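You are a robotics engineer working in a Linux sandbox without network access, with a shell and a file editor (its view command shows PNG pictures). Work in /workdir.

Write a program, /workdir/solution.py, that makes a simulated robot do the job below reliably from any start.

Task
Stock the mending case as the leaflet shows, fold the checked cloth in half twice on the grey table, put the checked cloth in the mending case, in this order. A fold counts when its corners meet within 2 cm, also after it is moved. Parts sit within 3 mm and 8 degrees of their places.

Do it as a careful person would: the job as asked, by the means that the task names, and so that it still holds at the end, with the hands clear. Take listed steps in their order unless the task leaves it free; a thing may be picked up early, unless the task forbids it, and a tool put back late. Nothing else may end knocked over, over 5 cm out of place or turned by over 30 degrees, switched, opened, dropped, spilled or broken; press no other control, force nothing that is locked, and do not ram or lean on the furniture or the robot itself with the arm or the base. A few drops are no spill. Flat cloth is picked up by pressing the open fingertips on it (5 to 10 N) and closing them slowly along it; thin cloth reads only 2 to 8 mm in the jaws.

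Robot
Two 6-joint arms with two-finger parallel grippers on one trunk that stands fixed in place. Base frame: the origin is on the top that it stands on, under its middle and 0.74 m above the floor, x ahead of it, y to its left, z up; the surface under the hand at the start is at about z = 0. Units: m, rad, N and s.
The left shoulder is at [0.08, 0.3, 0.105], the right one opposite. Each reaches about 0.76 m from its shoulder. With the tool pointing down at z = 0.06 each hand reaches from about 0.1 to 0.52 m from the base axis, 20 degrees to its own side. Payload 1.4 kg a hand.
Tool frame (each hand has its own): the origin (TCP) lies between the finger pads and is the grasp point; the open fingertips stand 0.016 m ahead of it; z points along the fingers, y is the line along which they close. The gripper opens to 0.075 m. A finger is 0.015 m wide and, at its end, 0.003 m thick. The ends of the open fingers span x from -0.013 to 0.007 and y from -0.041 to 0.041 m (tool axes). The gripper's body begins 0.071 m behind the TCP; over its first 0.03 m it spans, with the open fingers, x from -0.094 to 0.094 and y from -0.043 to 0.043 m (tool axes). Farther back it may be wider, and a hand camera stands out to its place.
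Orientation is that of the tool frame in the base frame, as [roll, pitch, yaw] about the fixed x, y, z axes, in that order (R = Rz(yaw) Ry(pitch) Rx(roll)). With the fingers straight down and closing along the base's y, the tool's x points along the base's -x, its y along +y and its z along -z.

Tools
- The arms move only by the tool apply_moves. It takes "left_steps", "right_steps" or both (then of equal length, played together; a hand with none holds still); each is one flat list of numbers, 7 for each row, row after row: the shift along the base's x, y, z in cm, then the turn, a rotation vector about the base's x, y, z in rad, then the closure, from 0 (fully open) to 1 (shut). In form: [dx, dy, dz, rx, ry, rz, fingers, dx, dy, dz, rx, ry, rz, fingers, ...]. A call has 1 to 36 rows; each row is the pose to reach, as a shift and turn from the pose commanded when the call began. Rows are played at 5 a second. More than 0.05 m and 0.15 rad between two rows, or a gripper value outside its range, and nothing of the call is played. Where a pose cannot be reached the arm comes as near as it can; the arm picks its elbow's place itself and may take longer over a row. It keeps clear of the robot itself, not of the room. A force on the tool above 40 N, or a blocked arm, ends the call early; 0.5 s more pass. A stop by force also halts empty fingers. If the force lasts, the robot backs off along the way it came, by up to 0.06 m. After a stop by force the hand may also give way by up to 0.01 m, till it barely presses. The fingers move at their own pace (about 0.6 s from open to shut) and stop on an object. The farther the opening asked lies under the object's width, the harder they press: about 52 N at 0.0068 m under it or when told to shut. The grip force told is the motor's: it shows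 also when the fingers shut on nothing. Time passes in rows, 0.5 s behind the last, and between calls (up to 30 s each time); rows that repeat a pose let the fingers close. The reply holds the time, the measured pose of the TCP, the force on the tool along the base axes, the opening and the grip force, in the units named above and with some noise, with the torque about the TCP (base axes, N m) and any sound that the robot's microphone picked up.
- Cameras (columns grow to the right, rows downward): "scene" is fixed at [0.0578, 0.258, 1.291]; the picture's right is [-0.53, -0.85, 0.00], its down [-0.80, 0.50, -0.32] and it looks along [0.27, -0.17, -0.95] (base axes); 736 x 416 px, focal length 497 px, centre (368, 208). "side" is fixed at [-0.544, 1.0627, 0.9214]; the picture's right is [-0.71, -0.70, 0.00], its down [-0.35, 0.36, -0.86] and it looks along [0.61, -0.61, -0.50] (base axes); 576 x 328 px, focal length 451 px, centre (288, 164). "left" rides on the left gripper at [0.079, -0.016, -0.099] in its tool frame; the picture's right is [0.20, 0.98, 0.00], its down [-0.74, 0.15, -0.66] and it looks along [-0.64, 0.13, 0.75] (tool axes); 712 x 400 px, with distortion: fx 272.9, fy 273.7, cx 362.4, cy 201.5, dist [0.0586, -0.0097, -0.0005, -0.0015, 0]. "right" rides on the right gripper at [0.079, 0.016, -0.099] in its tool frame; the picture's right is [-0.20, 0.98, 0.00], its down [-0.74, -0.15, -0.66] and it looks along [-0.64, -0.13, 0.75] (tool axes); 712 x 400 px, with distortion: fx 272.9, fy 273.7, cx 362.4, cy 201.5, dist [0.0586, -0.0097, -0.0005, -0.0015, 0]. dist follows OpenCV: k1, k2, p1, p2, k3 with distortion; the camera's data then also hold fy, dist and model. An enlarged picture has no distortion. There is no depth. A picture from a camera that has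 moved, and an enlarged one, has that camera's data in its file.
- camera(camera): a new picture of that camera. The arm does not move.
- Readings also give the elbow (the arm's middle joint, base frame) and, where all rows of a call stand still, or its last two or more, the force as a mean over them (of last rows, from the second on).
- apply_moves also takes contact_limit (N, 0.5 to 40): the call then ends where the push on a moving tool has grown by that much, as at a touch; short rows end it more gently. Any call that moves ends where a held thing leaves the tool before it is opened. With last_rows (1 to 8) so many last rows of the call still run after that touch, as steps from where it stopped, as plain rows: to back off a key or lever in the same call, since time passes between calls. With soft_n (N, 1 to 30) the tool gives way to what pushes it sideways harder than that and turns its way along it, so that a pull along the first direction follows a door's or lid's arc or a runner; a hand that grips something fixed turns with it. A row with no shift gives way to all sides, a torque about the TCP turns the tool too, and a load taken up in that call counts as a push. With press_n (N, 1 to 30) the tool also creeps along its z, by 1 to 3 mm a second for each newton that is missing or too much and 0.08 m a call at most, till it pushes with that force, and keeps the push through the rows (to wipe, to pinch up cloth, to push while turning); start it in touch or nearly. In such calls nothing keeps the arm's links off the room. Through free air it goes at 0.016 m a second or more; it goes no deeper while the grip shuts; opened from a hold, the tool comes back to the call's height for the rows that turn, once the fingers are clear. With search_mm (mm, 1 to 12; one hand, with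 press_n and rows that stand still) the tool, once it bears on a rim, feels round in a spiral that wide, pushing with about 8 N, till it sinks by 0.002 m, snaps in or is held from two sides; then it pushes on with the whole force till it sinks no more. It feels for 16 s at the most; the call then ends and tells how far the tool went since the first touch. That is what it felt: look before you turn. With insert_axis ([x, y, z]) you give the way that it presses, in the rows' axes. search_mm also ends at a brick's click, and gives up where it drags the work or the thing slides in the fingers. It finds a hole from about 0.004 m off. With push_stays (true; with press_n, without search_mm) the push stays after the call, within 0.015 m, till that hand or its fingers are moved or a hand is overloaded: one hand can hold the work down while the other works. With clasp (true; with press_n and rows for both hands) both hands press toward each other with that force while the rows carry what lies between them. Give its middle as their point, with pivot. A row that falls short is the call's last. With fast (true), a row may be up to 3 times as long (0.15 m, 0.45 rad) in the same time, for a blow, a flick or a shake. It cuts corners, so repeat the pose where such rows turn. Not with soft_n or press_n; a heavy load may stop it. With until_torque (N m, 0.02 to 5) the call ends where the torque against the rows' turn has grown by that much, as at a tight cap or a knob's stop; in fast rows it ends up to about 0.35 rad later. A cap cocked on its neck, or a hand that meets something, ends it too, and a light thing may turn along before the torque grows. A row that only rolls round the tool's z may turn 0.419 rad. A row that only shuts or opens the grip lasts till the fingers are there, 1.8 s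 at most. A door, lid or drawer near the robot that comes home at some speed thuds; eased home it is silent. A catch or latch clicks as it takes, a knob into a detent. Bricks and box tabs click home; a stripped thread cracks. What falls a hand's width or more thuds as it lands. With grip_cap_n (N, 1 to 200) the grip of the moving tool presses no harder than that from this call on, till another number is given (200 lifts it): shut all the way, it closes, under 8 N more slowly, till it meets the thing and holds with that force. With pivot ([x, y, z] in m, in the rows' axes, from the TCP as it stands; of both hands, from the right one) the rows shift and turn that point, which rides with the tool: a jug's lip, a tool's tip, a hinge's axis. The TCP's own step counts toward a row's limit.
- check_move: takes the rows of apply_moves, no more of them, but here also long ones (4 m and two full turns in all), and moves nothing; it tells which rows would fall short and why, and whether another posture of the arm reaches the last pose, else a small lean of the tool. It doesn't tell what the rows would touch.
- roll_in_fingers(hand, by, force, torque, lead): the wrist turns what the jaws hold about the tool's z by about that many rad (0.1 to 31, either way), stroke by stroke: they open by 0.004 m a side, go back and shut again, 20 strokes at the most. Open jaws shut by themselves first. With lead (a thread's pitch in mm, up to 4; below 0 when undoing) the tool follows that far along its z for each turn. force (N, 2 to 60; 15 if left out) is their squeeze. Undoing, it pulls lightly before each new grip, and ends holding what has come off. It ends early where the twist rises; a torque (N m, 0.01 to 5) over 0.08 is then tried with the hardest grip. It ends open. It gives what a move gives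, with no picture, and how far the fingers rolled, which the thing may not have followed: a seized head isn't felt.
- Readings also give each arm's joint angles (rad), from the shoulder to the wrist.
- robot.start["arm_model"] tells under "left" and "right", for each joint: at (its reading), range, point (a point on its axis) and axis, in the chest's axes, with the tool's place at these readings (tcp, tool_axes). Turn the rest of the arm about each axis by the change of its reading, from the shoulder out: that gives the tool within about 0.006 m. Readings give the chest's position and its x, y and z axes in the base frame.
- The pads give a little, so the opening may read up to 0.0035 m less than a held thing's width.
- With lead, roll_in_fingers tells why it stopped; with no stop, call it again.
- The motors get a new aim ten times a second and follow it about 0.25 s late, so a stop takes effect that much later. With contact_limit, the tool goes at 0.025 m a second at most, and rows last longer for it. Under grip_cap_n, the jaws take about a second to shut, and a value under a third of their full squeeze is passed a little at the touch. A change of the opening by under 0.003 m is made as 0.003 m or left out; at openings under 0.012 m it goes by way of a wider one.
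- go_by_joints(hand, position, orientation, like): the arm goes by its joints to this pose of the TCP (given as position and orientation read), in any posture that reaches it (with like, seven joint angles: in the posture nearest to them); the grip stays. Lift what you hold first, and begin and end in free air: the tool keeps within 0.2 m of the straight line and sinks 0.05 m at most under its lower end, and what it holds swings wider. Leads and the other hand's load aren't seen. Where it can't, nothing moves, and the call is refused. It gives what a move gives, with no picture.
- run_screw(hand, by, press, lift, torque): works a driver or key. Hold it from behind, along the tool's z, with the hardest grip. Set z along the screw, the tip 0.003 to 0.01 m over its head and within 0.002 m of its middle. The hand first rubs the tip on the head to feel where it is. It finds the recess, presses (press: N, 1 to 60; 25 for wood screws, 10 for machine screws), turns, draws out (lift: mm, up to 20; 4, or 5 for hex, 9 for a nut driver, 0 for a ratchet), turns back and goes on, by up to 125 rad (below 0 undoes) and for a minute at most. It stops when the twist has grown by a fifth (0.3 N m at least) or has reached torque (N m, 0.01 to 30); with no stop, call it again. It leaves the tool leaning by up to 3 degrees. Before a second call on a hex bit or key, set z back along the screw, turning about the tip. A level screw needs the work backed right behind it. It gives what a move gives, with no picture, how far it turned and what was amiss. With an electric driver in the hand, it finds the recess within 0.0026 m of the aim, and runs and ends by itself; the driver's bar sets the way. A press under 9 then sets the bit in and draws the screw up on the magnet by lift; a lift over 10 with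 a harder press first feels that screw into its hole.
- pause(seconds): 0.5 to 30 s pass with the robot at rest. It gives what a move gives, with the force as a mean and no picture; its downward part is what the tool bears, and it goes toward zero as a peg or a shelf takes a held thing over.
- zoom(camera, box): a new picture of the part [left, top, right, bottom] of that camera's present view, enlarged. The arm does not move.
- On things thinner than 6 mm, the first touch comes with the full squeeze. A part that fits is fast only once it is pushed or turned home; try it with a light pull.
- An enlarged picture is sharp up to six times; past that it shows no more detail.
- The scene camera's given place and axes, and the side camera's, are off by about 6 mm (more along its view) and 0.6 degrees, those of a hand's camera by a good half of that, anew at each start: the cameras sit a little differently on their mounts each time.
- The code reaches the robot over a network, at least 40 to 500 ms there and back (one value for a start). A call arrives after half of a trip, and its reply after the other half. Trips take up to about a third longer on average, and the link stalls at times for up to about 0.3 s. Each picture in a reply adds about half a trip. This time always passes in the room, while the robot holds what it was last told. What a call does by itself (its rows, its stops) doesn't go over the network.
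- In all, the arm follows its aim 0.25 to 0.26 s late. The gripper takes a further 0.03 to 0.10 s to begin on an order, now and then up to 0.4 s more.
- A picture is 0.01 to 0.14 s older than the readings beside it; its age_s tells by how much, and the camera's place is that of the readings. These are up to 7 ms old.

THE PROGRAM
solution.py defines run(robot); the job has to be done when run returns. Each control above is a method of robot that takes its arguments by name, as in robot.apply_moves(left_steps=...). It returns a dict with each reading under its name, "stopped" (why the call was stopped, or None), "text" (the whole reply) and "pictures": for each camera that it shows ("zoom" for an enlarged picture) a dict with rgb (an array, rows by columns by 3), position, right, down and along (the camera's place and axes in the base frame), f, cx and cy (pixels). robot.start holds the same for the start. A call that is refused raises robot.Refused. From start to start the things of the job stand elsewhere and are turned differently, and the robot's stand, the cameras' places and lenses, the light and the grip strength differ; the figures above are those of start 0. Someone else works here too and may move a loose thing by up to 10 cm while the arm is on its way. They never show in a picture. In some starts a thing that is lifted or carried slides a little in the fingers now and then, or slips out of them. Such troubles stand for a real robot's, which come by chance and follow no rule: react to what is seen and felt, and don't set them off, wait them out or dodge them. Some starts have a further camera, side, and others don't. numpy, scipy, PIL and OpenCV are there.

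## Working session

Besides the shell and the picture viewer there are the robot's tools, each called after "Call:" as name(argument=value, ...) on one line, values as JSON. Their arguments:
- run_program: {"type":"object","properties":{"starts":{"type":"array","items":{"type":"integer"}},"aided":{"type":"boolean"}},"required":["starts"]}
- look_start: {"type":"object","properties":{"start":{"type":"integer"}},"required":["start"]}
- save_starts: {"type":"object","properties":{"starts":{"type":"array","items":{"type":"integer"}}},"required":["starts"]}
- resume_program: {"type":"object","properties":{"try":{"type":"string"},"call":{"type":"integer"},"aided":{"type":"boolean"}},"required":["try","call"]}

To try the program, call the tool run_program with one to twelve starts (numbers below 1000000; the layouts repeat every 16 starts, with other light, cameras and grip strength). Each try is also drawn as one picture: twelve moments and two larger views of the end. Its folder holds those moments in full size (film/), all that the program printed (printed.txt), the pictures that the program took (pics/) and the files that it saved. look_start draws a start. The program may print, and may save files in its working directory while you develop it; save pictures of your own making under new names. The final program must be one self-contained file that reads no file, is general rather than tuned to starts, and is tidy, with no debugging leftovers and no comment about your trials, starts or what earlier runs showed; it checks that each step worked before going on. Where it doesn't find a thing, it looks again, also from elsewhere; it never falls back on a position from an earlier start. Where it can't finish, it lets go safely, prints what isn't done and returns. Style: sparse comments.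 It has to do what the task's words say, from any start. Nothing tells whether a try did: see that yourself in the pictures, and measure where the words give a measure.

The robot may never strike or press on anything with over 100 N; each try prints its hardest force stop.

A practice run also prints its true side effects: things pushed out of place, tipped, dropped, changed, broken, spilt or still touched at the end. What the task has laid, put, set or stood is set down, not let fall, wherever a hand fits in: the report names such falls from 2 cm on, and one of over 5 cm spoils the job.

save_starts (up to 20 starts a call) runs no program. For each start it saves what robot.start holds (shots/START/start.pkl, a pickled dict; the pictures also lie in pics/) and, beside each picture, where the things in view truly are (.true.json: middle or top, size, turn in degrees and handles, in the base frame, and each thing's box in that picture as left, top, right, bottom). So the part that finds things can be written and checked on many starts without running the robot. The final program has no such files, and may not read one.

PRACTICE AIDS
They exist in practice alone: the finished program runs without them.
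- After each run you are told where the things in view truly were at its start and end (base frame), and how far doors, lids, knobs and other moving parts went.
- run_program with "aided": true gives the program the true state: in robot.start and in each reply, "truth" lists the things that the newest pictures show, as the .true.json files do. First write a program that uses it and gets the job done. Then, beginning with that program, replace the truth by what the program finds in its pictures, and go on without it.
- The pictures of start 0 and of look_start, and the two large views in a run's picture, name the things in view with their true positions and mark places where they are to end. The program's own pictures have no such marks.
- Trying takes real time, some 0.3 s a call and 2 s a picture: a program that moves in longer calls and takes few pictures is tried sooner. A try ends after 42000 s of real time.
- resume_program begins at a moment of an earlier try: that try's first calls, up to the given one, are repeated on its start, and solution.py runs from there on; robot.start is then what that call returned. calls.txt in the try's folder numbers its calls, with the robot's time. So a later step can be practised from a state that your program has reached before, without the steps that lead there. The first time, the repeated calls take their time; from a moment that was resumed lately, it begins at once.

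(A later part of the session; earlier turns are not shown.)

Call:
run_program(starts=[400,401,403,404,405,406,408,409,410,412,414,415], aided=true)

```text
start 400: the program ran to its end; ended at 388 s after 222 calls; force stops 0; side effects: none; picture: runs/212_start400/film.png
truly, at the start (base frame, m): cotton spool middle [0.608, -0.289, 0.017], turned -85.0 degrees; cotton spool middle [0.57, -0.341, 0.017], turned -99.0 degrees; cotton spool middle [0.171, -0.197, 0.017], turned 55.0 degrees; cotton spool middle [0.337, -0.315, 0.017], turned 88.0 degrees; cotton spool middle [0.617, -0.213, 0.017], turned -111.0 degrees; pin pot middle [0.293, -0.381, 0.013], turned 149.0 degrees; thimble middle [0.333, -0.47, 0.011], turned -112.0 degrees; needle tube middle [0.398, -0.299, 0.031], turned 33.0 degrees; tape measure middle [0.475, -0.467, 0.008], turned -158.0 degrees; checked cloth middle [0.386, 0.232, 0.001], its own corners [[0.227, 0.417, 0.002], [0.205, 0.084, 0.001], [0.536, 0.055, 0.001], [0.559, 0.388, 0.001]], 100% lying open; grey table top [0.348, 0.08, 0.0], turned -90.0 degrees; mending case top [0.441, -0.142, 0.005], turned -90.0 degrees; mending case middle [0.398, -0.142, 0.017], turned -90.0 degrees; mending kit leaflet middle [0.647, 0.203, 0.143], turned -90.0 degrees
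truly, at the end (base frame, m): cotton spool middle [0.608, -0.289, 0.017], turned -85.0 degrees; cotton spool middle [0.57, -0.341, 0.017], turned -99.0 degrees; cotton spool middle [0.171, -0.197, 0.017], turned 55.0 degrees; cotton spool middle [0.337, -0.315, 0.017], turned 88.0 degrees; cotton spool middle [0.617, -0.213, 0.017], turned -111.0 degrees; pin pot middle [0.293, -0.381, 0.013], turned 149.0 degrees; thimble middle [0.333, -0.47, 0.011], turned -112.0 degrees; needle tube middle [0.398, -0.299, 0.031], turned 33.0 degrees; tape measure middle [0.475, -0.467, 0.008], turned -158.0 degrees; checked cloth middle [0.306, 0.177, 0.004], its own corners [[0.267, 0.079, 0.011], [0.257, 0.076, 0.001], [0.253, 0.073, 0.003], [0.254, 0.084, 0.013]], 28% lying open; grey table top [0.348, 0.08, 0.0], turned -90.0 degrees; mending case top [0.441, -0.142, 0.005], turned -90.0 degrees; mending case middle [0.398, -0.142, 0.017], turned -90.0 degrees

start 401: the program ran to its end; ended at 285 s after 209 calls; force stops 0; side effects: none; picture: runs/212_start401/film.png
truly, at the start (base frame, m): cotton spool middle [0.13, -0.549, 0.017], turned 121.0 degrees; cotton spool middle [0.202, -0.575, 0.017], turned -163.0 degrees; cotton spool middle [0.37, -0.457, 0.017], turned -91.0 degrees; cotton spool middle [0.022, -0.419, 0.017], turned 75.0 degrees; cotton spool middle [0.473, -0.537, 0.017], turned 107.0 degrees; pin pot middle [0.28, -0.479, 0.013], turned 41.0 degrees; thimble middle [0.557, -0.437, 0.011], turned 62.0 degrees; needle tube middle [0.431, -0.588, 0.031], turned 64.0 degrees; tape measure middle [0.617, -0.387, 0.008], turned 70.0 degrees; checked cloth middle [0.334, 0.078, 0.001], its own corners [[0.124, 0.201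, 0.002], [0.21, -0.121, 0.001], [0.533, -0.041, 0.001], [0.446, 0.281, 0.001]], 100% lying open; grey table top [0.298, -0.07, 0.0], turned -90.0 degrees; mending case top [0.391, -0.292, 0.005], turned -90.0 degrees; mending case middle [0.348, -0.292, 0.017], turned -90.0 degrees; mending kit leaflet middle [0.614, 0.014, 0.143], turned -91.0 degrees
truly, at the end (base frame, m): cotton spool middle [0.13, -0.549, 0.017], turned 121.0 degrees; cotton spool middle [0.202, -0.575, 0.017], turned -163.0 degrees; cotton spool middle [0.37, -0.457, 0.017], turned -91.0 degrees; cotton spool middle [0.022, -0.419, 0.017], turned 75.0 degrees; cotton spool middle [0.473, -0.537, 0.017], turned 107.0 degrees; pin pot middle [0.28, -0.479, 0.013], turned 41.0 degrees; thimble middle [0.557, -0.437, 0.011], turned 62.0 degrees; needle tube middle [0.431, -0.588, 0.031], turned 64.0 degrees; tape measure middle [0.617, -0.387, 0.008], turned 70.0 degrees; checked cloth middle [0.302, 0.098, 0.007], its own corners [[0.285, 0.019, 0.006], [0.267, -0.001, 0.001], [0.266, -0.005, 0.003], [0.249, -0.004, 0.01]], 27% lying open; grey table top [0.298, -0.07, 0.0], turned -90.0 degrees; mending case top [0.391, -0.292, 0.005], turned -90.0 degrees; mending case middle [0.348, -0.292, 0.017], turned -90.0 degrees; mending kit leaflet middle [0.614, 0.014, 0.143], turned -91.0 degrees

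start 403: the program ran to its end; ended at 301 s after 214 calls; force stops 0; side effects: none; picture: runs/212_start403/film.png
truly, at the start (base frame, m): cotton spool middle [0.429, -0.584, 0.017], turned 102.0 degrees; cotton spool middle [0.557, -0.492, 0.017], turned -61.0 degrees; cotton spool middle [0.473, -0.566, 0.017], turned -85.0 degrees; cotton spool middle [-0.007, -0.446, 0.017], turned 120.0 degrees; cotton spool middle [0.31, -0.71, 0.017], turned 102.0 degrees; pin pot middle [0.603, -0.441, 0.013], turned -161.0 degrees; thimble middle [0.214, -0.69, 0.011], turned 23.0 degrees; needle tube middle [0.584, -0.56, 0.031], turned -131.0 degrees; tape measure middle [0.243, -0.606, 0.008], turned 13.0 degrees; checked cloth middle [0.323, -0.017, 0.001], its own corners [[0.105, 0.092, 0.002], [0.213, -0.224, 0.001], [0.529, -0.122, 0.001], [0.421, 0.194, 0.001]], 100% lying open; grey table top [0.298, -0.17, 0.0], turned -90.0 degrees; mending case top [0.391, -0.392, 0.005], turned -90.0 degrees; mending kit leaflet middle [0.614, 0.011, 0.143], turned -91.0 degrees; mending case middle [0.348, -0.392, 0.017], turned -90.0 degrees
truly, at the end (base frame, m): cotton spool middle [0.429, -0.584, 0.017], turned 102.0 degrees; cotton spool middle [0.557, -0.492, 0.017], turned -61.0 degrees; cotton spool middle [0.473, -0.566, 0.017], turned -85.0 degrees; cotton spool middle [-0.007, -0.446, 0.017], turned 120.0 degrees; cotton spool middle [0.31, -0.71, 0.017], turned 102.0 degrees; pin pot middle [0.603, -0.441, 0.013], turned -161.0 degrees; thimble middle [0.214, -0.69, 0.011], turned 23.0 degrees; needle tube middle [0.584, -0.56, 0.031], turned -131.0 degrees; tape measure middle [0.243, -0.606, 0.008], turned 13.0 degrees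; checked cloth middle [0.297, 0.024, 0.006], its own corners [[0.262, -0.074, 0.008], [0.258, -0.078, 0.001], [0.257, -0.082, 0.003], [0.25, -0.078, 0.006]], 27% lying open; grey table top [0.298, -0.17, 0.0], turned -90.0 degrees; mending case top [0.391, -0.392, 0.005], turned -90.0 degrees; mending case middle [0.348, -0.392, 0.017], turned -90.0 degrees; mending kit leaflet middle [0.614, 0.011, 0.143], turned -91.0 degrees

start 404: the program ran to its end; ended at 424 s after 269 calls; force stops 0; side effects: none; picture: runs/212_start404/film.png
truly, at the start (base frame, m): cotton spool middle [0.238, -0.55, 0.017], turned -22.0 degrees; cotton spool middle [0.297, -0.564, 0.017], turned -26.0 degrees; cotton spool middle [0.179, -0.671, 0.017], turned -90.0 degrees; cotton spool middle [0.074, -0.525, 0.017], turned -172.0 degrees; cotton spool middle [0.421, -0.557, 0.017], turned 168.0 degrees; pin pot middle [0.36, -0.617, 0.013], turned -133.0 degrees; thimble middle [0.366, -0.712, 0.011], turned -142.0 degrees; needle tube middle [0.007, -0.447, 0.031], turned -57.0 degrees; tape measure middle [0.113, -0.59, 0.008], turned 7.0 degrees; checked cloth middle [0.284, -0.082, 0.001], its own corners [[0.092, 0.068, 0.002], [0.136, -0.263, 0.001], [0.466, -0.226, 0.001], [0.423, 0.105, 0.001]], 100% lying open; grey table top [0.298, -0.17, 0.0], turned -90.0 degrees; mending case top [0.391, -0.392, 0.005], turned -90.0 degrees; mending case middle [0.348, -0.392, 0.017], turned -90.0 degrees; mending kit leaflet middle [0.611, -0.083, 0.143], turned -89.0 degrees
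truly, at the end (base frame, m): cotton spool middle [0.238, -0.55, 0.017], turned -22.0 degrees; cotton spool middle [0.297, -0.564, 0.017], turned -26.0 degrees; cotton spool middle [0.179, -0.671, 0.017], turned -90.0 degrees; cotton spool middle [0.074, -0.525, 0.017], turned -172.0 degrees; cotton spool middle [0.421, -0.557, 0.017], turned 168.0 degrees; pin pot middle [0.36, -0.617, 0.013], turned -133.0 degrees; thimble middle [0.366, -0.712, 0.011], turned -142.0 degrees; needle tube middle [0.007, -0.447, 0.031], turned -57.0 degrees; tape measure middle [0.113, -0.59, 0.008], turned 7.0 degrees; checked cloth middle [0.305, 0.007, 0.005], its own corners [[0.252, -0.091, 0.005], [0.252, -0.083, 0.001], [0.254, -0.087, 0.002], [0.244, -0.091, 0.01]], 28% lying open; grey table top [0.298, -0.17, 0.0], turned -90.0 degrees; mending case top [0.391, -0.392, 0.005], turned -90.0 degrees; mending case middle [0.348, -0.392, 0.017], turned -90.0 degrees; mending kit leaflet middle [0.611, -0.083, 0.143], turned -89.0 degrees

start 405: the program ran to its end; ended at 464 s after 293 calls; force stops 0; side effects: none; picture: runs/212_start405/film.png
truly, at the start (base frame, m): cotton spool middle [0.391, -0.34, 0.017], turned 119.0 degrees; cotton spool middle [0.42, -0.41, 0.017], turned 96.0 degrees; cotton spool middle [0.271, -0.38, 0.017], turned 52.0 degrees; cotton spool middle [0.318, -0.478, 0.017], turned -21.0 degrees; cotton spool middle [0.153, -0.262, 0.017], turned 86.0 degrees; pin pot middle [0.335, -0.321, 0.013], turned 126.0 degrees; thimble middle [0.583, -0.333, 0.011], turned 71.0 degrees; needle tube middle [0.445, -0.316, 0.031], turned 153.0 degrees; tape measure middle [0.223, -0.44, 0.008], turned 131.0 degrees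; checked cloth middle [0.365, 0.21, 0.001], its own corners [[0.146, 0.317, 0.002], [0.257, 0.003, 0.001], [0.572, 0.107, 0.001], [0.461, 0.422, 0.001]], 100% lying open; mending case top [0.441, -0.142, 0.005], turned -90.0 degrees; mending case middle [0.398, -0.142, 0.017], turned -90.0 degrees; mending kit leaflet middle [0.662, 0.301, 0.143], turned -94.0 degrees
truly, at the end (base frame, m): cotton spool middle [0.391, -0.34, 0.017], turned 119.0 degrees; cotton spool middle [0.42, -0.41, 0.017], turned 96.0 degrees; cotton spool middle [0.271, -0.38, 0.017], turned 52.0 degrees; cotton spool middle [0.318, -0.478, 0.017], turned -21.0 degrees; cotton spool middle [0.153, -0.262, 0.017], turned 86.0 degrees; pin pot middle [0.335, -0.321, 0.013], turned 126.0 degrees; needle tube middle [0.445, -0.316, 0.031], turned 153.0 degrees; tape measure middle [0.223, -0.44, 0.008], turned 131.0 degrees; checked cloth middle [0.253, 0.136, 0.002], its own corners [[0.439, 0.095, 0.001], [0.112, 0.025, 0.001], [0.108, 0.025, 0.003], [0.433, 0.097, 0.003]], 52% lying open; grey table top [0.348, 0.08, 0.0], turned -90.0 degrees; mending case top [0.441, -0.142, 0.005], turned -90.0 degrees; mending case middle [0.398, -0.142, 0.017], turned -90.0 degrees; mending kit leaflet middle [0.662, 0.301, 0.143], turned -94.0 degrees
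  r = _umath_linalg.det(a, signature=signature)

start 406: the program ran to its end; ended at 390 s after 236 calls; force stops 0; side effects: none; picture: runs/212_start406/film.png
truly, at the start (base frame, m): cotton spool middle [0.381, -0.362, 0.017], turned -148.0 degrees; cotton spool middle [0.199, -0.219, 0.017], turned 176.0 degrees; cotton spool middle [0.358, -0.48, 0.017], turned -150.0 degrees; cotton spool middle [0.137, -0.377, 0.017], turned 28.0 degrees; cotton spool middle [0.444, -0.449, 0.017], turned 179.0 degrees; pin pot middle [0.237, -0.303, 0.013], turned 19.0 degrees; thimble middle [0.129, -0.243, 0.011], turned -41.0 degrees; needle tube middle [0.496, -0.3, 0.031], turned -67.0 degrees; tape measure middle [0.555, -0.318, 0.008], turned -37.0 degrees; checked cloth middle [0.4, 0.235, 0.001], its own corners [[0.222, 0.401, 0.002], [0.237, 0.067, 0.001], [0.569, 0.076, 0.001], [0.554, 0.409, 0.001]], 100% lying open; grey table top [0.348, 0.08, 0.0], turned -90.0 degrees; mending case top [0.441, -0.142, 0.005], turned -90.0 degrees; mending case middle [0.398, -0.142, 0.017], turned -90.0 degrees; mending kit leaflet middle [0.666, 0.253, 0.143], turned -89.0 degrees
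truly, at the end (base frame, m): cotton spool middle [0.381, -0.362, 0.017], turned -148.0 degrees; cotton spool middle [0.199, -0.219, 0.017], turned 176.0 degrees; cotton spool middle [0.358, -0.48, 0.017], turned -150.0 degrees; cotton spool middle [0.137, -0.377, 0.017], turned 28.0 degrees; cotton spool middle [0.444, -0.449, 0.017], turned 179.0 degrees; pin pot middle [0.237, -0.303, 0.013], turned 19.0 degrees; thimble middle [0.129, -0.243, 0.011], turned -41.0 degrees; needle tube middle [0.496, -0.3, 0.031], turned -67.0 degrees; tape measure middle [0.555, -0.318, 0.008], turned -37.0 degrees; checked cloth middle [0.323, 0.166, 0.005], its own corners [[0.275, 0.075, 0.008], [0.267, 0.071, 0.001], [0.264, 0.069, 0.003], [0.27, 0.068, 0.013]], 28% lying open; grey table top [0.348, 0.08, 0.0], turned -90.0 degrees; mending case middle [0.398, -0.142, 0.017], turned -90.0 degrees

start 408: the program ran to its end; ended at 432 s after 245 calls; force stops 0; side effects: none; picture: runs/212_start408/film.png
truly, at the start (base frame, m): cotton spool middle [0.224, -0.436, 0.017], turned 161.0 degrees; cotton spool middle [0.141, -0.548, 0.017], turned 29.0 degrees; cotton spool middle [0.245, -0.538, 0.017], turned 99.0 degrees; cotton spool middle [0.599, -0.375, 0.017], turned 159.0 degrees; cotton spool middle [0.349, -0.529, 0.017], turned -36.0 degrees; pin pot middle [0.399, -0.422, 0.013], turned 82.0 degrees; thimble middle [0.494, -0.403, 0.011], turned -43.0 degrees; needle tube middle [0.197, -0.478, 0.031], turned 24.0 degrees; tape measure middle [0.031, -0.447, 0.008], turned 172.0 degrees; checked cloth middle [0.335, 0.129, 0.001], its own corners [[0.145, 0.28, 0.002], [0.186, -0.051, 0.001], [0.516, -0.016, 0.001], [0.475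, 0.315, 0.001]], 100% lying open; grey table top [0.298, -0.02, 0.0], turned -90.0 degrees; mending case top [0.391, -0.242, 0.005], turned -90.0 degrees; mending kit leaflet middle [0.611, 0.156, 0.143], turned -86.0 degrees; mending case middle [0.348, -0.242, 0.017], turned -90.0 degrees
truly, at the end (base frame, m): cotton spool middle [0.224, -0.436, 0.017], turned 161.0 degrees; cotton spool middle [0.245, -0.538, 0.017], turned 99.0 degrees; cotton spool middle [0.599, -0.375, 0.017], turned 159.0 degrees; cotton spool middle [0.349, -0.529, 0.017], turned -36.0 degrees; pin pot middle [0.399, -0.422, 0.013], turned 82.0 degrees; needle tube middle [0.197, -0.478, 0.031], turned 24.0 degrees; tape measure middle [0.031, -0.447, 0.008], turned 172.0 degrees; checked cloth middle [0.303, 0.116, 0.006], its own corners [[0.257, 0.02, 0.007], [0.255, 0.018, 0.001], [0.252, 0.015, 0.003], [0.247, 0.019, 0.006]], 27% lying open; grey table top [0.298, -0.02, 0.0], turned -90.0 degrees; mending case top [0.391, -0.242, 0.005], turned -90.0 degrees; mending case middle [0.348, -0.242, 0.017], turned -90.0 degrees; mending kit leaflet middle [0.611, 0.156, 0.143], turned -86.0 degrees

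start 409: the program ran to its end; ended at 290 s after 192 calls; force stops 0; side effects: none; picture: runs/212_start409/film.png
truly, at the start (base frame, m): cotton spool middle [0.367, -0.557, 0.017], turned -92.0 degrees; cotton spool middle [0.422, -0.606, 0.017], turned 103.0 degrees; cotton spool middle [0.454, -0.67, 0.017], turned 170.0 degrees; cotton spool middle [0.14, -0.508, 0.017], turned 2.0 degrees; cotton spool middle [0.188, -0.489, 0.017], turned 12.0 degrees; pin pot middle [0.661, -0.443, 0.013], turned 84.0 degrees; thimble middle [0.395, -0.515, 0.011], turned 91.0 degrees; needle tube middle [0.45, -0.559, 0.031], turned -173.0 degrees; tape measure middle [0.298, -0.525, 0.008], turned -175.0 degrees; checked cloth middle [0.336, 0.042, 0.001], its own corners [[0.105, 0.118, 0.002], [0.256, -0.179, 0.001], [0.555, -0.034, 0.001], [0.404, 0.264, 0.001]], 100% lying open; grey table top [0.348, -0.12, 0.0], turned -90.0 degrees; mending case top [0.441, -0.342, 0.005], turned -90.0 degrees; mending kit leaflet middle [0.66, 0.069, 0.143], turned -92.0 degrees; mending case middle [0.398, -0.342, 0.017], turned -90.0 degrees
truly, at the end (base frame, m): cotton spool middle [0.367, -0.557, 0.017], turned -92.0 degrees; cotton spool middle [0.422, -0.606, 0.017], turned 103.0 degrees; cotton spool middle [0.454, -0.67, 0.017], turned 170.0 degrees; cotton spool middle [0.14, -0.508, 0.017], turned 2.0 degrees; cotton spool middle [0.188, -0.489, 0.017], turned 12.0 degrees; pin pot middle [0.661, -0.443, 0.013], turned 84.0 degrees; thimble middle [0.395, -0.515, 0.011], turned 91.0 degrees; needle tube middle [0.45, -0.559, 0.031], turned -173.0 degrees; tape measure middle [0.298, -0.525, 0.008], turned -175.0 degrees; checked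 cloth middle [0.323, 0.067, 0.005], its own corners [[0.259, -0.018, 0.009], [0.258, -0.024, 0.001], [0.254, -0.026, 0.003], [0.256, -0.019, 0.01]], 28% lying open; grey table top [0.348, -0.12, 0.0], turned -90.0 degrees; mending case top [0.441, -0.342, 0.005], turned -90.0 degrees; mending case middle [0.398, -0.342, 0.017], turned -90.0 degrees; mending kit leaflet middle [0.66, 0.069, 0.143], turned -92.0 degrees

start 410: the program ran to its end; ended at 290 s after 212 calls; force stops 0; side effects: none; picture: runs/212_start410/film.png
truly, at the start (base frame, m): cotton spool middle [0.123, -0.439, 0.017], turned -124.0 degrees; cotton spool middle [0.41, -0.429, 0.017], turned -116.0 degrees; cotton spool middle [0.235, -0.405, 0.017], turned 1.0 degrees; cotton spool middle [0.623, -0.323, 0.017], turned -165.0 degrees; cotton spool middle [0.309, -0.442, 0.017], turned -82.0 degrees; pin pot middle [0.337, -0.519, 0.013], turned -90.0 degrees; thimble middle [0.503, -0.441, 0.011], turned 87.0 degrees; needle tube middle [0.338, -0.589, 0.031], turned 54.0 degrees; tape measure middle [0.554, -0.508, 0.008], turned -115.0 degrees; checked cloth middle [0.332, 0.099, 0.001], its own corners [[0.164, 0.275, 0.002], [0.159, -0.059, 0.001], [0.492, -0.07, 0.001], [0.496, 0.264, 0.001]], 100% lying open; grey table top [0.348, -0.02, 0.0], turned -90.0 degrees; mending case top [0.441, -0.242, 0.005], turned -90.0 degrees; mending kit leaflet middle [0.666, 0.09, 0.143], turned -88.0 degrees; mending case middle [0.398, -0.242, 0.017], turned -90.0 degrees
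truly, at the end (base frame, m): cotton spool middle [0.41, -0.429, 0.017], turned -116.0 degrees; cotton spool middle [0.235, -0.405, 0.017], turned 1.0 degrees; cotton spool middle [0.623, -0.323, 0.017], turned -165.0 degrees; cotton spool middle [0.309, -0.442, 0.017], turned -82.0 degrees; pin pot middle [0.337, -0.519, 0.013], turned -90.0 degrees; thimble middle [0.503, -0.441, 0.011], turned 87.0 degrees; needle tube middle [0.338, -0.589, 0.031], turned 54.0 degrees; tape measure middle [0.554, -0.508, 0.008], turned -115.0 degrees; checked cloth middle [0.311, 0.095, 0.005], its own corners [[0.267, 0.001, 0.005], [0.257, -0.004, 0.001], [0.254, -0.004, 0.003], [0.25, 0.006, 0.013]], 27% lying open; grey table top [0.348, -0.02, 0.0], turned -90.0 degrees; mending case top [0.441, -0.242, 0.005], turned -90.0 degrees; mending case middle [0.398, -0.242, 0.017], turned -90.0 degrees; mending kit leaflet middle [0.666, 0.09, 0.143], turned -88.0 degrees

start 412: the program ran to its end; ended at 399 s after 244 calls; force stops 0; side effects: none; picture: runs/212_start412/film.png
truly, at the start (base frame, m): cotton spool middle [0.262, -0.296, 0.017], turned -46.0 degrees; cotton spool middle [0.373, -0.397, 0.017], turned -142.0 degrees; cotton spool middle [0.131, -0.433, 0.017], turned -128.0 degrees; cotton spool middle [0.579, -0.356, 0.017], turned -25.0 degrees; cotton spool middle [0.436, -0.303, 0.017], turned 135.0 degrees; pin pot middle [0.485, -0.388, 0.013], turned 57.0 degrees; thimble middle [0.306, -0.489, 0.011], turned -143.0 degrees; needle tube middle [0.636, -0.378, 0.031], turned 104.0 degrees; tape measure middle [0.141, -0.214, 0.008], turned 153.0 degrees; checked cloth middle [0.353, 0.18, 0.001], its own corners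 [[0.157, 0.325, 0.002], [0.21, -0.005, 0.001], [0.539, 0.041, 0.001], [0.487, 0.37, 0.001]], 100% lying open; grey table top [0.348, 0.08, 0.0], turned -90.0 degrees; mending case top [0.441, -0.142, 0.005], turned -90.0 degrees; mending case middle [0.398, -0.142, 0.017], turned -90.0 degrees; mending kit leaflet middle [0.664, 0.196, 0.143], turned -93.0 degrees
truly, at the end (base frame, m): cotton spool middle [0.262, -0.296, 0.017], turned -46.0 degrees; cotton spool middle [0.373, -0.397, 0.017], turned -142.0 degrees; cotton spool middle [0.131, -0.433, 0.017], turned -128.0 degrees; cotton spool middle [0.579, -0.356, 0.017], turned -25.0 degrees; cotton spool middle [0.436, -0.303, 0.017], turned 135.0 degrees; pin pot middle [0.485, -0.388, 0.013], turned 57.0 degrees; needle tube middle [0.636, -0.378, 0.031], turned 104.0 degrees; tape measure middle [0.141, -0.214, 0.008], turned 153.0 degrees; checked cloth middle [0.33, 0.191, 0.005], its own corners [[0.273, 0.089, 0.007], [0.264, 0.089, 0.001], [0.262, 0.087, 0.003], [0.371, 0.256, 0.006]], 27% lying open; grey table top [0.348, 0.08, 0.0], turned -90.0 degrees; mending case top [0.441, -0.142, 0.005], turned -90.0 degrees; mending case middle [0.398, -0.142, 0.017], turned -90.0 degrees; mending kit leaflet middle [0.664, 0.196, 0.143], turned -93.0 degrees

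start 414: the program ran to its end; ended at 340 s after 221 calls; force stops 0; side effects: none; picture: runs/212_start414/film.png
truly, at the start (base frame, m): cotton spool middle [0.465, -0.314, 0.017], turned 29.0 degrees; cotton spool middle [0.592, -0.308, 0.017], turned -33.0 degrees; cotton spool middle [0.27, -0.454, 0.017], turned 60.0 degrees; cotton spool middle [0.146, -0.342, 0.017], turned 137.0 degrees; cotton spool middle [0.273, -0.372, 0.017], turned 65.0 degrees; pin pot middle [0.342, -0.43, 0.013], turned 57.0 degrees; thimble middle [0.162, -0.124, 0.011], turned 9.0 degrees; needle tube middle [0.473, -0.396, 0.031], turned -18.0 degrees; tape measure middle [0.331, -0.327, 0.008], turned -177.0 degrees; checked cloth middle [0.369, 0.211, 0.001], its own corners [[0.194, 0.38, 0.002], [0.203, 0.046, 0.001], [0.536, 0.049, 0.001], [0.526, 0.383, 0.001]], 100% lying open; grey table top [0.348, 0.08, 0.0], turned -90.0 degrees; mending case top [0.441, -0.142, 0.005], turned -90.0 degrees; mending case middle [0.398, -0.142, 0.017], turned -90.0 degrees; mending kit leaflet middle [0.674, 0.284, 0.143], turned -91.0 degrees
truly, at the end (base frame, m): cotton spool middle [0.465, -0.314, 0.017], turned 29.0 degrees; cotton spool middle [0.592, -0.308, 0.017], turned -33.0 degrees; cotton spool middle [0.27, -0.454, 0.017], turned 60.0 degrees; cotton spool middle [0.146, -0.342, 0.017], turned 137.0 degrees; cotton spool middle [0.273, -0.372, 0.017], turned 65.0 degrees; pin pot middle [0.342, -0.43, 0.013], turned 57.0 degrees; thimble middle [0.162, -0.124, 0.011], turned 9.0 degrees; needle tube middle [0.473, -0.396, 0.031], turned -18.0 degrees; tape measure middle [0.331, -0.327, 0.008], turned -177.0 degrees; checked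 cloth middle [0.313, 0.179, 0.007], its own corners [[0.283, 0.081, 0.009], [0.28, 0.076, 0.001], [0.281, 0.074, 0.003], [0.258, 0.089, 0.011]], 27% lying open; grey table top [0.348, 0.08, 0.0], turned -90.0 degrees; mending case top [0.441, -0.142, 0.005], turned -90.0 degrees; mending case middle [0.398, -0.142, 0.017], turned -90.0 degrees

start 415: the program ran to its end; ended at 425 s after 237 calls; force stops 0; side effects: none; picture: runs/212_start415/film.png
truly, at the start (base frame, m): cotton spool middle [0.34, -0.462, 0.017], turned 42.0 degrees; cotton spool middle [0.438, -0.356, 0.017], turned 110.0 degrees; cotton spool middle [0.577, -0.315, 0.017], turned -36.0 degrees; cotton spool middle [0.215, -0.371, 0.017], turned 172.0 degrees; cotton spool middle [0.581, -0.475, 0.017], turned 101.0 degrees; pin pot middle [0.191, -0.281, 0.013], turned -2.0 degrees; thimble middle [0.186, -0.18, 0.011], turned -105.0 degrees; tape measure middle [0.149, -0.461, 0.008], turned -81.0 degrees; checked cloth middle [0.335, 0.195, 0.001], its own corners [[0.136, 0.335, 0.002], [0.197, 0.007, 0.001], [0.525, 0.061, 0.001], [0.464, 0.389, 0.001]], 100% lying open; grey table top [0.348, 0.08, 0.0], turned -90.0 degrees; mending case top [0.441, -0.142, 0.005], turned -90.0 degrees; mending case middle [0.398, -0.142, 0.017], turned -90.0 degrees; mending kit leaflet middle [0.659, 0.2, 0.143], turned -88.0 degrees
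truly, at the end (base frame, m): cotton spool middle [0.34, -0.462, 0.017], turned 42.0 degrees; cotton spool middle [0.438, -0.356, 0.017], turned 110.0 degrees; cotton spool middle [0.577, -0.315, 0.017], turned -36.0 degrees; cotton spool middle [0.215, -0.371, 0.017], turned 172.0 degrees; cotton spool middle [0.581, -0.475, 0.017], turned 101.0 degrees; pin pot middle [0.191, -0.281, 0.013], turned -2.0 degrees; thimble middle [0.186, -0.18, 0.011], turned -105.0 degrees; needle tube middle [0.269, -0.467, 0.031], turned -115.0 degrees; tape measure middle [0.149, -0.461, 0.008], turned -81.0 degrees; checked cloth middle [0.323, 0.171, 0.005], its own corners [[0.295, 0.074, 0.012], [0.272, 0.065, 0.001], [0.276, 0.06, 0.002], [0.285, 0.078, 0.012]], 28% lying open; grey table top [0.348, 0.08, 0.0], turned -90.0 degrees; mending case top [0.441, -0.142, 0.005], turned -90.0 degrees; mending case middle [0.398, -0.142, 0.017], turned -90.0 degrees; mending kit leaflet middle [0.659, 0.2, 0.143], turned -88.0 degrees
```

```bash
cd /workdir; for s in 404 406 401 403 405 410 408 412 409 400 414 415; do python3 t230.py 212_start$s | sed 's/212.//; s/ L *-\?[0-9]*, *-\?[0-9]*//' | tr -s ' '; echo "     lean $(grep 'NOTE lean' runs/212_start$s/log.txt | tail -n +3 | head -3 | awk '{printf "%d ",$7}')"; done; python3 t208.py 212 2>&1 | cut -c1-100; ./lg 212_start405 'GAP|TROUBLE|CRASH|width|behind' | cut -c1-220
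```

```text
404 0 tip 10, 27 z 2 30 6, 2 z 3 | tip 10, 4 c0 13, 2 c3 7, 3 c1 -5, -2 c2 -12, -6 | up c0 -30,-22 -33 c3 -3,-27 10 gap 2.0 MISS
404 1 tip 10, 22 z 3 30 -2, -3 z 4 | tip 16, 1 c0 17, 9 c3 23, 17 c1 0, 0 c2 1, 0 | up c0 -36,-22 -32 c3 -1,-10 5 gap 2.0 MISS
404 2 tip 2, 26 z 2 30 5, 8 z 2 | tip 18, 2 c0 11, 3 c3 11, 7 c1 0, 0 c2 1, 0 | up c0 -29,-26 -28 c3 -1,-15 6 gap 2.0 MISS
404 3 tip 9, 27 z 2 30 9, 9 z 3 | tip 15, -0 c0 20, 15 c3 11, 5 c1 0, 0 c2 0, 0 | up c0 -1,-12 7 c3 -0,-13 7 gap 2.7 
     lean 34 32 23 
406 0 tip 13, 25 z 1 30 5, 3 z 3 | tip 11, 1 c0 16, 6 c3 8, 4 c1 -7, 5 c2 -8, 5 | up c0 -33,-15 -33 c3 -1,-19 -5 gap 1.6 MISS
406 1 tip 8, 25 z 1 30 12, -3 z 3 | tip 13, 2 c0 13, 2 c3 3, 4 c1 0, 0 c2 0, 0 | up c0 -9,-23 -9 c3 -7,-22 -4 gap 2.0 
     lean 36 31 35 
401 0 tip 11, 29 z 2 30 6, 2 z 3 | tip 14, 4 c0 14, 5 c3 4, 14 c1 -3, -0 c2 -6, -3 | up c0 -32,-22 -27 c3 -10,-17 -3 gap 1.6 MISS
401 1 tip 11, 27 z 3 30 11, 1 z 7 | tip 15, 1 c0 21, -0 c3 10, 5 c1 0, 0 c2 0, 0 | up c0 -3,-28 -8 c3 0,-24 10 gap 2.3 
     lean 25 26 26 
403 0 tip 9, 31 z 2 30 6, 5 z 3 | tip 3, 1 c0 8, 3 c3 -5, 8 c1 -13, 1 c2 -16, -1 | up c0 -6,-29 -3 c3 5,-28 5 gap 1.7 
     lean 113 107 98 
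     lean 
410 0 tip 12, 25 z 2 30 6, 2 z 3 | tip 17, 6 c0 37, 13 c3 19, 15 c1 -23, -1 c2 -26, -2 | up c0 6,-25 -9 c3 -1,-15 -6 gap 1.9 
     lean 115 109 144 
408 0 tip 15, 23 z-5 30 6, 0 z 3 | tip 10, 5 c0 16, 14 c3 2, 10 c1 -8, 1 c2 -9, 2 | up c0 -1,-15 -1 c3 -6,-28 9 gap 1.7 
     lean 87 89 92 
412 0 tip 11, 30 z 2 30 6, 4 z 3 | tip 10, 0 c0 0, 3 c3 5, 10 c1 -7, 4 c2 -10, 3 | up c0 -39,-27 -29 c3 -2,-20 -3 gap 2.0 MISS
412 1 tip 14, 27 z-2 30 33, 11 z 2 | tip 10, -1 c0 17, 15 c3 -3, 0 c1 0, 0 c2 0, 0 | up c0 -1,-15 0 c3 9,-20 -13 gap 2.0 
     lean 64 62 77 
409 0 tip 12, 24 z 0 30 6, 4 z 3 | tip 13, 3 c0 17, 16 c3 10, 11 c1 -4, 2 c2 -5, 2 | up c0 -2,-14 1 c3 -4,-14 -3 gap 1.9 
     lean 85 85 94 
400 0 tip 12, 23 z-3 30 6, 2 z 3 | tip 10, 1 c0 14, 3 c3 0, 7 c1 -3, 1 c2 -4, 2 | up c0 -7,-25 -1 c3 -2,-17 -7 gap 1.7 
     lean 61 63 61 
414 0 tip 14, 22 z-3 30 7, 2 z 4 | tip 14, 3 c0 19, 15 c3 13, 13 c1 -7, 8 c2 -10, 9 | up c0 -2,-13 0 c3 -1,-13 -1 gap 1.9 
     lean 60 59 63 
415 0 tip 15, 23 z-3 30 5, 4 z 4 | tip 17, 3 c0 33, 1 c3 14, 4 c1 -4, -1 c2 -12, -8 | up c0 2,-25 -13 c3 -5,-19 -4 gap 2.1 
     lean 62 64 86 
212/401  L1  h 0.06 top42 fb-10 | c0  19, 19,  5 c3 -18, -2,  9 c2  -1, -4 | pre30  -6,  2 21  -6,  
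212/403  L3  h 0.10 top37 fb  8 | c0   4,  4,  7 c3  -8,  1,  5 c2  -1, -4 | pre30  -6,  5 21  -6, -
212/404  L4  h 0.06 top23 fb -8 | c0  -0, -8,  4 c3  -8, -7,  9 c2   2, -4 | pre30  -6,  2 21  -4, -
212/408  L8  h-0.01 top30 fb  8 | c0   2,  2,  6 c3  -8,  1,  5 c2  -3, -3 | pre30  -6, -0 21  -6, -
212/409  L9  h 0.04 top25 fb -3 | c0   1,  6,  8 c3  -2,  5,  9 c2  -4, -2 | pre30  -6,  4 21  -5, -
212/410  L10 h 0.03 top24 fb  5 | c0  10,  5,  4 c3  -7, 10, 12 c2  -3,  0 | pre30  -6,  2 21  -6,  
212/400  L0  h 0.22 top25 fb  5 | c0  10,  1, 10 c3  -1,  8, 12 c2  -5, -2 | pre30  -6,  2 21  -5, -
212/406  L6  h 0.21 top26 fb -0 | c0   9,  2,  7 c3   2, -4, 12 c2  -3, -1 | pre30  -5,  3 21  -4, -
212/414  L14 h 0.23 top39 fb  4 | c0   4,  4,  8 c3 -18, 18, 10 c2   1, -2 | pre30  -7,  2 21  -6, -
212/415  L15 h 0.23 top31 fb-13 | c0  24,  3, 11 c3  16, 10, 11 c2   3, -6 | pre30  -5,  4 21  -4, -
55 86s GAP 1.8 1.8
59 89s GAP 1.8 1.8
160 263s NOTE width 167.9
162 267s TROUBLE SVD did not converge [('persist', 2652), ('fold_twice', 2539), ('fold', 2531), ('make', 2345), ('take_up', 2128), ('pinch', 2265), ('settle', 1174), ('quiver', 1170), ('follow', 1156)
190 310s NOTE width 167.4
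192 313s TROUBLE SVD did not converge [('persist', 2652), ('fold_twice', 2539), ('fold', 2531), ('make', 2345), ('take_up', 2128), ('pinch', 2265), ('settle', 1174), ('quiver', 1170), ('follow', 1156)
223 358s NOTE width 170.9
225 362s TROUBLE SVD did not converge [('persist', 2652), ('fold_twice', 2539), ('fold', 2531), ('make', 2345), ('take_up', 2128), ('pinch', 2265), ('settle', 1174), ('quiver', 1170), ('follow', 1156)
253 404s NOTE width 169.3
255 408s TROUBLE SVD did not converge [('persist', 2652), ('fold_twice', 2539), ('fold', 2531), ('make', 2345), ('take_up', 2128), ('pinch', 2265), ('settle', 1174), ('quiver', 1170), ('follow', 1156)
286 455s NOTE width 169.2
288 459s TROUBLE SVD did not converge [('persist', 2652), ('fold_twice', 2539), ('fold', 2531), ('make', 2345), ('take_up', 2128), ('pinch', 2265), ('settle', 1174), ('quiver', 1170), ('follow', 1156)
293 464s CRASH LinAlgError('SVD did not converge') [('run', 2812), ('persist', 2657), ('persist', 2652), ('fold_twice', 2539), ('fold', 2531), ('make', 2345), ('take_up', 2128), ('pinch', 2265), ('set
```

```bash
cd /workdir; grep -n "def keep" -A6 src/dev_hooks.py | cut -c1-260; grep -n "def runviews" -A10 devlib.py | cut -c1-200; grep -E "^(11[5-9]|12[0-9]|13[0-3]) " runs/212_start412/log.txt | tr -s ' ' | grep -E "move r|TIGHT r|lean|splays" | cut -c1-190; grep -h "splays" runs/21[12]*/log.txt | awk '$4>.3{printf "%s ",$5}'; grep -n "def settle" -B12 -A22 src/5_robot.py | cut -c1-150
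```

```text
12:def keep(view, camera):
13-    if D['views'] is None: D['views'] = open('views.pkl', 'wb')
14-    rig = camera.rig; arm = getattr(rig, camera.name) if camera.name != 'scene' else None
15-    who = [f.name for f in traceback.extract_stack()[-7:-2] if f.name not in ('look', 'take')]
16-    view.number = D['nv']; D['nv'] += 1
17-    pickle.dump(dict(n=D['n'], camera=camera.name, focal=view.focal, centre=view.centre, frame=view.frame, cast=view.cast, screens=view.screens, truth=D['truth'], who=who,
18-                     case=rig.room.case, table=rig.room.table, leaflet=rig.room.leaflet, tool=arm and arm.tool, mount=arm and arm.mount, gap=arm and arm.gap, read=arm and arm.read_joints(),
38:def runviews(run):
39-    """views of a run: list of dicts with .view loaded lazily"""
40-    d=glob.glob(f'/workdir/runs/{run}')[0]; out=[]
41-    with open(d+'/views.pkl','rb') as f:
42-        while True:
43-            try: out.append(pickle.load(f))
44-            except EOFError: break
45-    fs=sorted(glob.glob(d+'/pics/*_zoom.png'),key=lambda f:int(f.split('/')[-1].split('_')[0]))
46-    if len(fs)!=len(out): print('pictures',len(fs),'views',len(out))
47-    for m,f in zip(out[::-1],fs[::-1]): m['file']=f
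48-    return out
115 215s splays 0.6 0.63
117 220s move r 4 [ 419.3 -113.9 167.7] F [1.6, 1.0, 1.3] gap 0.0399 0.0
121 229s move r 16 [395.9 24.7 70.3] F [0.6, -0.4, -0.6] gap 0.0399 0.0
123 233s move r 4 [395.9 24.7 70.2] F [-0.3, -0.7, 1.8] gap 0.032 0.1
124 235s move r 8 [422.6 101.1 56.4] F [2.7, 1.0, 0.5] gap 0.032 0.0
128 240s TIGHT r ['pinch', 'settle', 'quiver', 'follow'] 10 [ 0.43 -0.02 0.05] own 204 range 0.33
129 243s move r 13 [419.3 119.2 28.9] F [-6.1, -4.7, -1.4] gap 0.032 0.1
129 243s TIGHT r ['make', 'take_up', 'pinch', 'press'] -18 [ 0.42 -0.05 0.01] own 192 range 0.31
130 245s move r 6 [419.1 117. 14.5] F [-2.7, -2.9, 21.1] gap 0.0318 0.1
131 245s NOTE lean pressed 70.2 64.8
133 245s TIGHT r ['fold', 'make', 'take_up', 'pinch'] -7 [ 0.38 -0.07 -0.01] own 187 range 0.29
0.63 0.55 0.55 0.55 0.55 0.59 0.55 0.55 0.55 0.63 0.63 0.59 0.59 0.59 0.55 0.55 0.55 0.55 0.55 0.55 0.55 0.55 0.55 0.55 0.55 0.55 0.63 0.59 0.59 221-
222-    def withdraw(self, distance=.055):
223-        """Draw the hand back along its fingers, or lift it where that is out of reach."""
224-        end = backed(self.goal, distance)
225-        free = self.reaches(end, 0) and self.rig.allows({self: [end]})
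226-        self.glide(end if free else self.raised(self.goal, distance), .01)
227-
228-    def quiver(self, tools, strengths):
229-        """Follow the poses with a small shake of all joints, which cancels their friction."""
230-        shake = np.outer(strengths * (-1) ** np.arange(len(tools)), QUIVER)
231-        self.follow([*forward(self.root, backward(self.root, np.array(tools)) + shake), tools[-1], tools[-1]])
232-
233:    def settle(self, end, step=.015):
234-        way = line(self.goal, end, step)
235-        self.quiver(way + [end] * 8, np.r_[np.zeros(len(way)), np.linspace(1.9, .5, 8)])
236-
237-    def pressing(self, tool, force, push=0 * Z):
238-        """The pose to command so that the soft joints press the fingertips down with this force, and push them aside."""
239-        joints = backward(self.root, tool)
240-        levers = (tip(forward(self.root, joints + 1e-4 * np.eye(6))) - tip(tool)) / 1e-4
241-        return forward(self.root, joints + levers @ (push - force * Z) / STIFFNESS)
242-
243-    def leaning(self, tools):
244-        """The poses, smoothly leant outward about the fingertips where they are out of reach."""
245-        leans, rows = np.arange(0, 1.2, .03), np.arange(len(tools))
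246-        axes = np.cross(self.outward(tip(np.array(tools))), Z)
247-        needed = np.array([leans[self.reaches(swung(tool, np.outer(leans, axis)), .04).argmax()]
248-                           for tool, axis in zip(tools, axes)])
249-        needed = (needed - .05 * abs(rows[:, None] - rows)).max(1)
250-        return [swung(tool, lean * axis) for tool, lean, axis in zip(tools, needed, axes)]
251-
252-    def set_opening(self, opening, rows=2, **options):
253-        start = min(self.gap, OPEN) if self.opening < self.gap - .002 else self.opening
254-        openings = np.r_[np.linspace(start, opening, rows + 1)[1:], opening, opening]
255-        return self.follow([self.goal] * len(openings), openings, **options)
```

```bash
cd /workdir && cat > t232.py <<'EOF'
from t230 import *
import pickle
out=[]
for r in ROWS:
    if r['k']: continue
    d='runs/'+r['name'].replace('/','_start'); L=open(d+'/log.txt').read().splitlines()
    i=[k for k,l in enumerate(L) if ' now checked' in l][0]
    n=lambda tag:int([x for x in L[:i] if ' now '+tag in x][-1].split()[0])
    V=[]
    with open(d+'/views.pkl','rb') as f:
        while 1:
            try: v=pickle.load(f)
            except Exception: break
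            if v['camera']=='right' and v['who'][-1] in('dev_look','<listcomp>') and n('pressed')<=v['n']<=n('shut')+3: V.append(v)
    if len(V)<2: continue
    r['lean']=[v['tool'][2,1]*np.sign(-v['tool'][0,1])*1000 for v in (V[0],V[-1])]; r['q']=V[0]['read']; r['x']=V[0]['tool'][:3,3]; out.append(r)
pickle.dump(out,open('v/lean.pkl','wb'))
R=out
def tab(name,f,edges):
    print(name,*['%g..%g:%d/%d'%(a,b,sum(r['beh']>.12 for r in R if a<=f(r)<b),sum(a<=f(r)<b for r in R)) for a,b in zip(edges,edges[1:])])
tab('lean0',lambda r:r['lean'][0],[0,50,60,65,70,75,80,85,90,200])
tab('lean1',lambda r:r['lean'][1],[0,50,60,65,70,75,80,85,90,100,200])
tab('y',lambda r:r['x'][1],[-.2,0,.06,.1,.3])
for r in R:
    if r['beh']>.12 or r['name'][:3]=='210': print(r['name'],'MISS'*(r['beh']>.12),np.round(r['lean']),np.round(r['q'],2),*[k+' %3.0f,%3.0f'%tuple(r[k]) for k in('tip','mt','m0','m2')])
EOF
python3 t232.py '1[7-9][0-9]|20[0-7]|210'
```

```text
lean0 0..50:0/0 50..60:3/55 60..65:1/61 65..70:2/27 70..75:0/3 75..80:0/0 80..85:0/0 85..90:0/0 90..200:0/1
lean1 0..50:0/0 50..60:0/0 60..65:0/0 65..70:1/1 70..75:2/6 75..80:3/13 80..85:0/23 85..90:0/24 90..100:0/59 100..200:0/21
y -0.2..0:2/42 0..0.06:1/43 0.06..0.1:0/10 0.1..0.3:3/52
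181/408 MISS [65. 74.] [ 0.66  0.77 -0.4  -0.66 -0.38 -0.91] tip  16, 31 mt  10,  5 m0  21,  7 m2 -11, -7
183/13 MISS [58. 70.] [ 0.57  0.82 -0.45 -0.6  -0.51 -0.97] tip  12, 32 mt  12,  5 m0  13,  5 m2 -11, -5
192/2 MISS [56. 79.] [ 0.47  0.71 -0.27 -0.6  -0.47 -0.99] tip   7, 35 mt  13,  2 m0   7,  6 m2  -6,  8
192/405 MISS [61. 72.] [ 0.76  1.07 -0.91 -0.47 -0.55 -0.95] tip  14, 31 mt  12,  3 m0  16,  0 m2 -14, -1
192/415 MISS [54. 78.] [ 0.77  1.05 -0.84 -0.57 -0.57 -0.93] tip  13, 31 mt  14,  3 m0  18,  7 m2  -8,  1
210/400 MISS [69. 75.] [ 0.75  1.1  -0.97 -0.37 -0.52 -0.93] tip  10, 17 mt  11,  2 m0   8,  1 m2  -7,  1
210/401  [70. 86.] [ 0.57  0.86 -0.52 -0.55 -0.54 -0.99] tip  10, 30 mt  11,  1 m0  14,  9 m2  -6,  8
210/403  [73. 97.] [ 0.5   0.73 -0.3  -0.65 -0.5  -1.02] tip  11, 32 mt  14,  0 m0  20, 22 m2  -7,  3
210/404  [68. 78.] [ 0.47  0.77 -0.37 -0.51 -0.51 -1.13] tip  13, 28 mt  12,  5 m0  22, 24 m2 -16, -8
210/405  [64. 91.] [ 0.75  1.05 -0.87 -0.46 -0.53 -0.96] tip  10, 19 mt  15,  1 m0  11,  2 m2  -7,  2
210/406  [ 66. 102.] [ 0.77  1.07 -0.94 -0.42 -0.48 -1.01] tip  14, 17 mt  19,  2 m0  28,  0 m2  -6, -2
210/408  [ 65. 101.] [ 0.62  0.79 -0.41 -0.71 -0.49 -0.98] tip  15, 24 mt  16,  1 m0  25, 17 m2  -4,  5
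210/409  [68. 89.] [ 0.5   0.79 -0.4  -0.53 -0.52 -1.07] tip  17, 17 mt  16,  2 m0  29,  6 m2  -3,  3
210/410  [55. 96.] [ 0.65  0.88 -0.57 -0.6  -0.49 -0.98] tip  18, 31 mt  21,  3 m0  30,  5 m2  -5,  5
210/412  [56. 89.] [ 0.73  1.06 -0.86 -0.47 -0.59 -0.92] tip  15, 32 mt  18,  3 m0  17, 15 m2  -6, -2
210/414  [ 58. 100.] [ 0.78  1.03 -0.84 -0.49 -0.49 -0.96] tip  15, 22 mt  22,  4 m0  32,  5 m2  -4,  2
210/415  [53. 89.] [ 0.77  1.   -0.79 -0.52 -0.5  -0.97] tip  21, 17 mt  17,  1 m0  29,  2 m2  -7,  2
```

```bash
cd /workdir && grep -n "STEP\|PUSH" src/7_cloth.py | cut -c1-150; cat > e.py <<'EOF'
from ed import *
f='7_cloth.py'
sub(f,'height, -self.STEP / max(gap, .025), -gap)','height, -min(self.STEP / gap, leans[arm]), -gap)')
sub(f,'''        depths = dict(zip(self.arms, np.add(self.DEPTHS, .002 * attempt)))
''','''        depths, leans = dict(zip(self.arms, np.add(self.DEPTHS, .002 * attempt))), dict(zip(self.arms, self.LEANS))
''')
sub(f,'''"""Gather the edge between one fingertip on the cloth and one that sweeps in from beside it."""''','''"""Gather the edge between one fingertip on the cloth and one that sweeps in, a step lower, from beside it."""''')
sub(f,'DEPTHS, STEP, PUSH = (.024, .024), .0022, 2','DEPTHS, LEANS, STEP, PUSH = (.024, .024), (.085, .12), .0025, 2')
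sub(f,'self.tool(arm, 0, height) for height in (-.01, .02)','self.tool(arm, 0, height, -.05) for height in (-.01, .02)')
EOF
python3 e.py
cat > x/var.py <<'EOF'
VAR={n:dict(look=1,stow=1) for n in range(600)}
EOF
python3 bx.py x/var.py x/c20.py
cat > t233.py <<'EOF'
import sys,types,numpy as np
M=types.ModuleType('sol'); sys.modules['sol']=M; G=M.__dict__; exec(compile(open('solution.py').read(),'solution.py','exec'),G); globals().update({k:v for k,v in G.items() if k[0]!='_'})
for r in ('212_start405','212_start412','212_start400','211_start412','211_start414','212_start410'):
    f=load_state(open(f'runs/{r}/state_ready2.pkl','rb').read()); fold=SecondFold(f.rig,f.sheet); ok=fold.within_reach(); a=f.rig.right
    def spare(t):
        d=np.arange(-.02,.08,.001); k=a.reaches(np.array([shifted(t,-x*fold.onward) for x in d]),0); return round(d[k].max()*1000) if k.any() else None
    t=fold.tool(a,.024,.012,-.078,-.032); t0=fold.tool(a,.024,0,-.078,-.032); t1=fold.tool(a,.024,0,-.12,-.021)
    print(r,ok,[round(s,2) for s in fold.splays.values()],'spare',spare(fold.tool(a,0,.02,-.05)),spare(t),spare(t0),spare(t1),'clear',np.round(a.clearance([t0,t1],.03)*1000))
EOF
python3 t233.py
```

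```text
305:    DEPTHS, STEP, PUSH = (.024, .024), .0022, 2
335:            return self.tool(arm, depths[arm], height, -self.STEP / max(gap, .025), -gap)
338:            return arm.pressing(shifted(tool(arm, 0, gap), .005 * self.onward), self.FORCE, self.PUSH * self.onward)
2823 lines
212_start405 True [0.6, 0.59] spare 9 14 18 13 clear [1. 1.]
212_start412 True [0.6, 0.71] spare 8 12 16 12 clear [-1.  0.]
212_start400 True [0.6, 0.67] spare 8 13 16 12 clear [1. 1.]
211_start412 True [0.6, 0.71] spare 12 16 20 16 clear [-1. -0.]
211_start414 True [0.6, 0.63] spare 7 12 15 11 clear [1. 1.]
212_start410 True [0.6, 0.55] spare 50 54 58 54 clear [1. 1.]
```

```bash
cd /workdir && cat > e.py <<'EOF'
from ed import *
sub('7_cloth.py','self.tool(arm, 0, height, -.05) for','self.tool(arm, 0, height, -.015) for')
EOF
python3 e.py; python3 bx.py x/var.py x/c20.py; python3 t233.py; python3 -u mock.py 400 403 | grep -v "TIGHT.*\(press\|pinch\|missed\)\|folded cloth is not"
```

```text
2823 lines
212_start405 True [0.6, 0.55] spare 2 7 11 6 clear [1. 1.]
212_start412 True [0.6, 0.67] spare 2 6 10 6 clear [1. 1.]
212_start400 True [0.6, 0.63] spare 2 6 10 6 clear [1. 1.]
211_start412 True [0.6, 0.63] spare -2 3 7 3 clear [1. 1.]
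211_start414 True [0.6, 0.59] spare 0 5 9 5 clear [1. 1.]
212_start410 True [0.6, 0.55] spare 50 54 58 54 clear [1. 1.]
== 400
18 32s  slide [0.3    0.1657 0.    ] -0.2 left right [0.34 0.34 0.29 0.29] [0.34 0.1  0.25 0.05] expect sheet [307. 170.] 0.02 [340. 340.] 0.93
60 132s  slide [0.2404 0.135  0.    ] -1.3508 left right [0.36 0.3  0.41 0.19] [0.36 0.06 0.18 0.14] expect sheet [298. 166.] -1.29 [166. 333.] 1.00
75 163s  slide [0.2404 0.135  0.    ] -0.0643 left right [0.41 0.2  0.36 0.16] [0.18 0.13 0.12 0.11] expect sheet [249. 139.] -1.34 [166. 333.] 1.00
133 301s  slide [0.4257 0.1306 0.    ] -1.5678 left [0.3  0.19 0.48 0.19] expect sheet [429. 140.] -1.51 [166. 166.] 1.00
== 403
17 29s  slide [0.3    0.0252 0.    ] -0.2 left right [0.31 0.09 0.32 0.14] [ 0.31 -0.15  0.28 -0.09] expect sheet [300.  18.] 0.02 [340. 340.] 0.93
59 131s  slide [0.28   0.0052 0.    ] -1.5708 left right [0.36 0.16 0.4  0.01] [ 0.36 -0.08  0.16  0.01] expect sheet [284.   4.] -1.51 [166. 333.] 1.00
119 274s  slide [ 0.3673 -0.1157  0.    ] -1.5658 right [ 0.37  0.02  0.39 -0.16] expect sheet [ 369. -111.] -1.51 [166. 166.] 1.00
```

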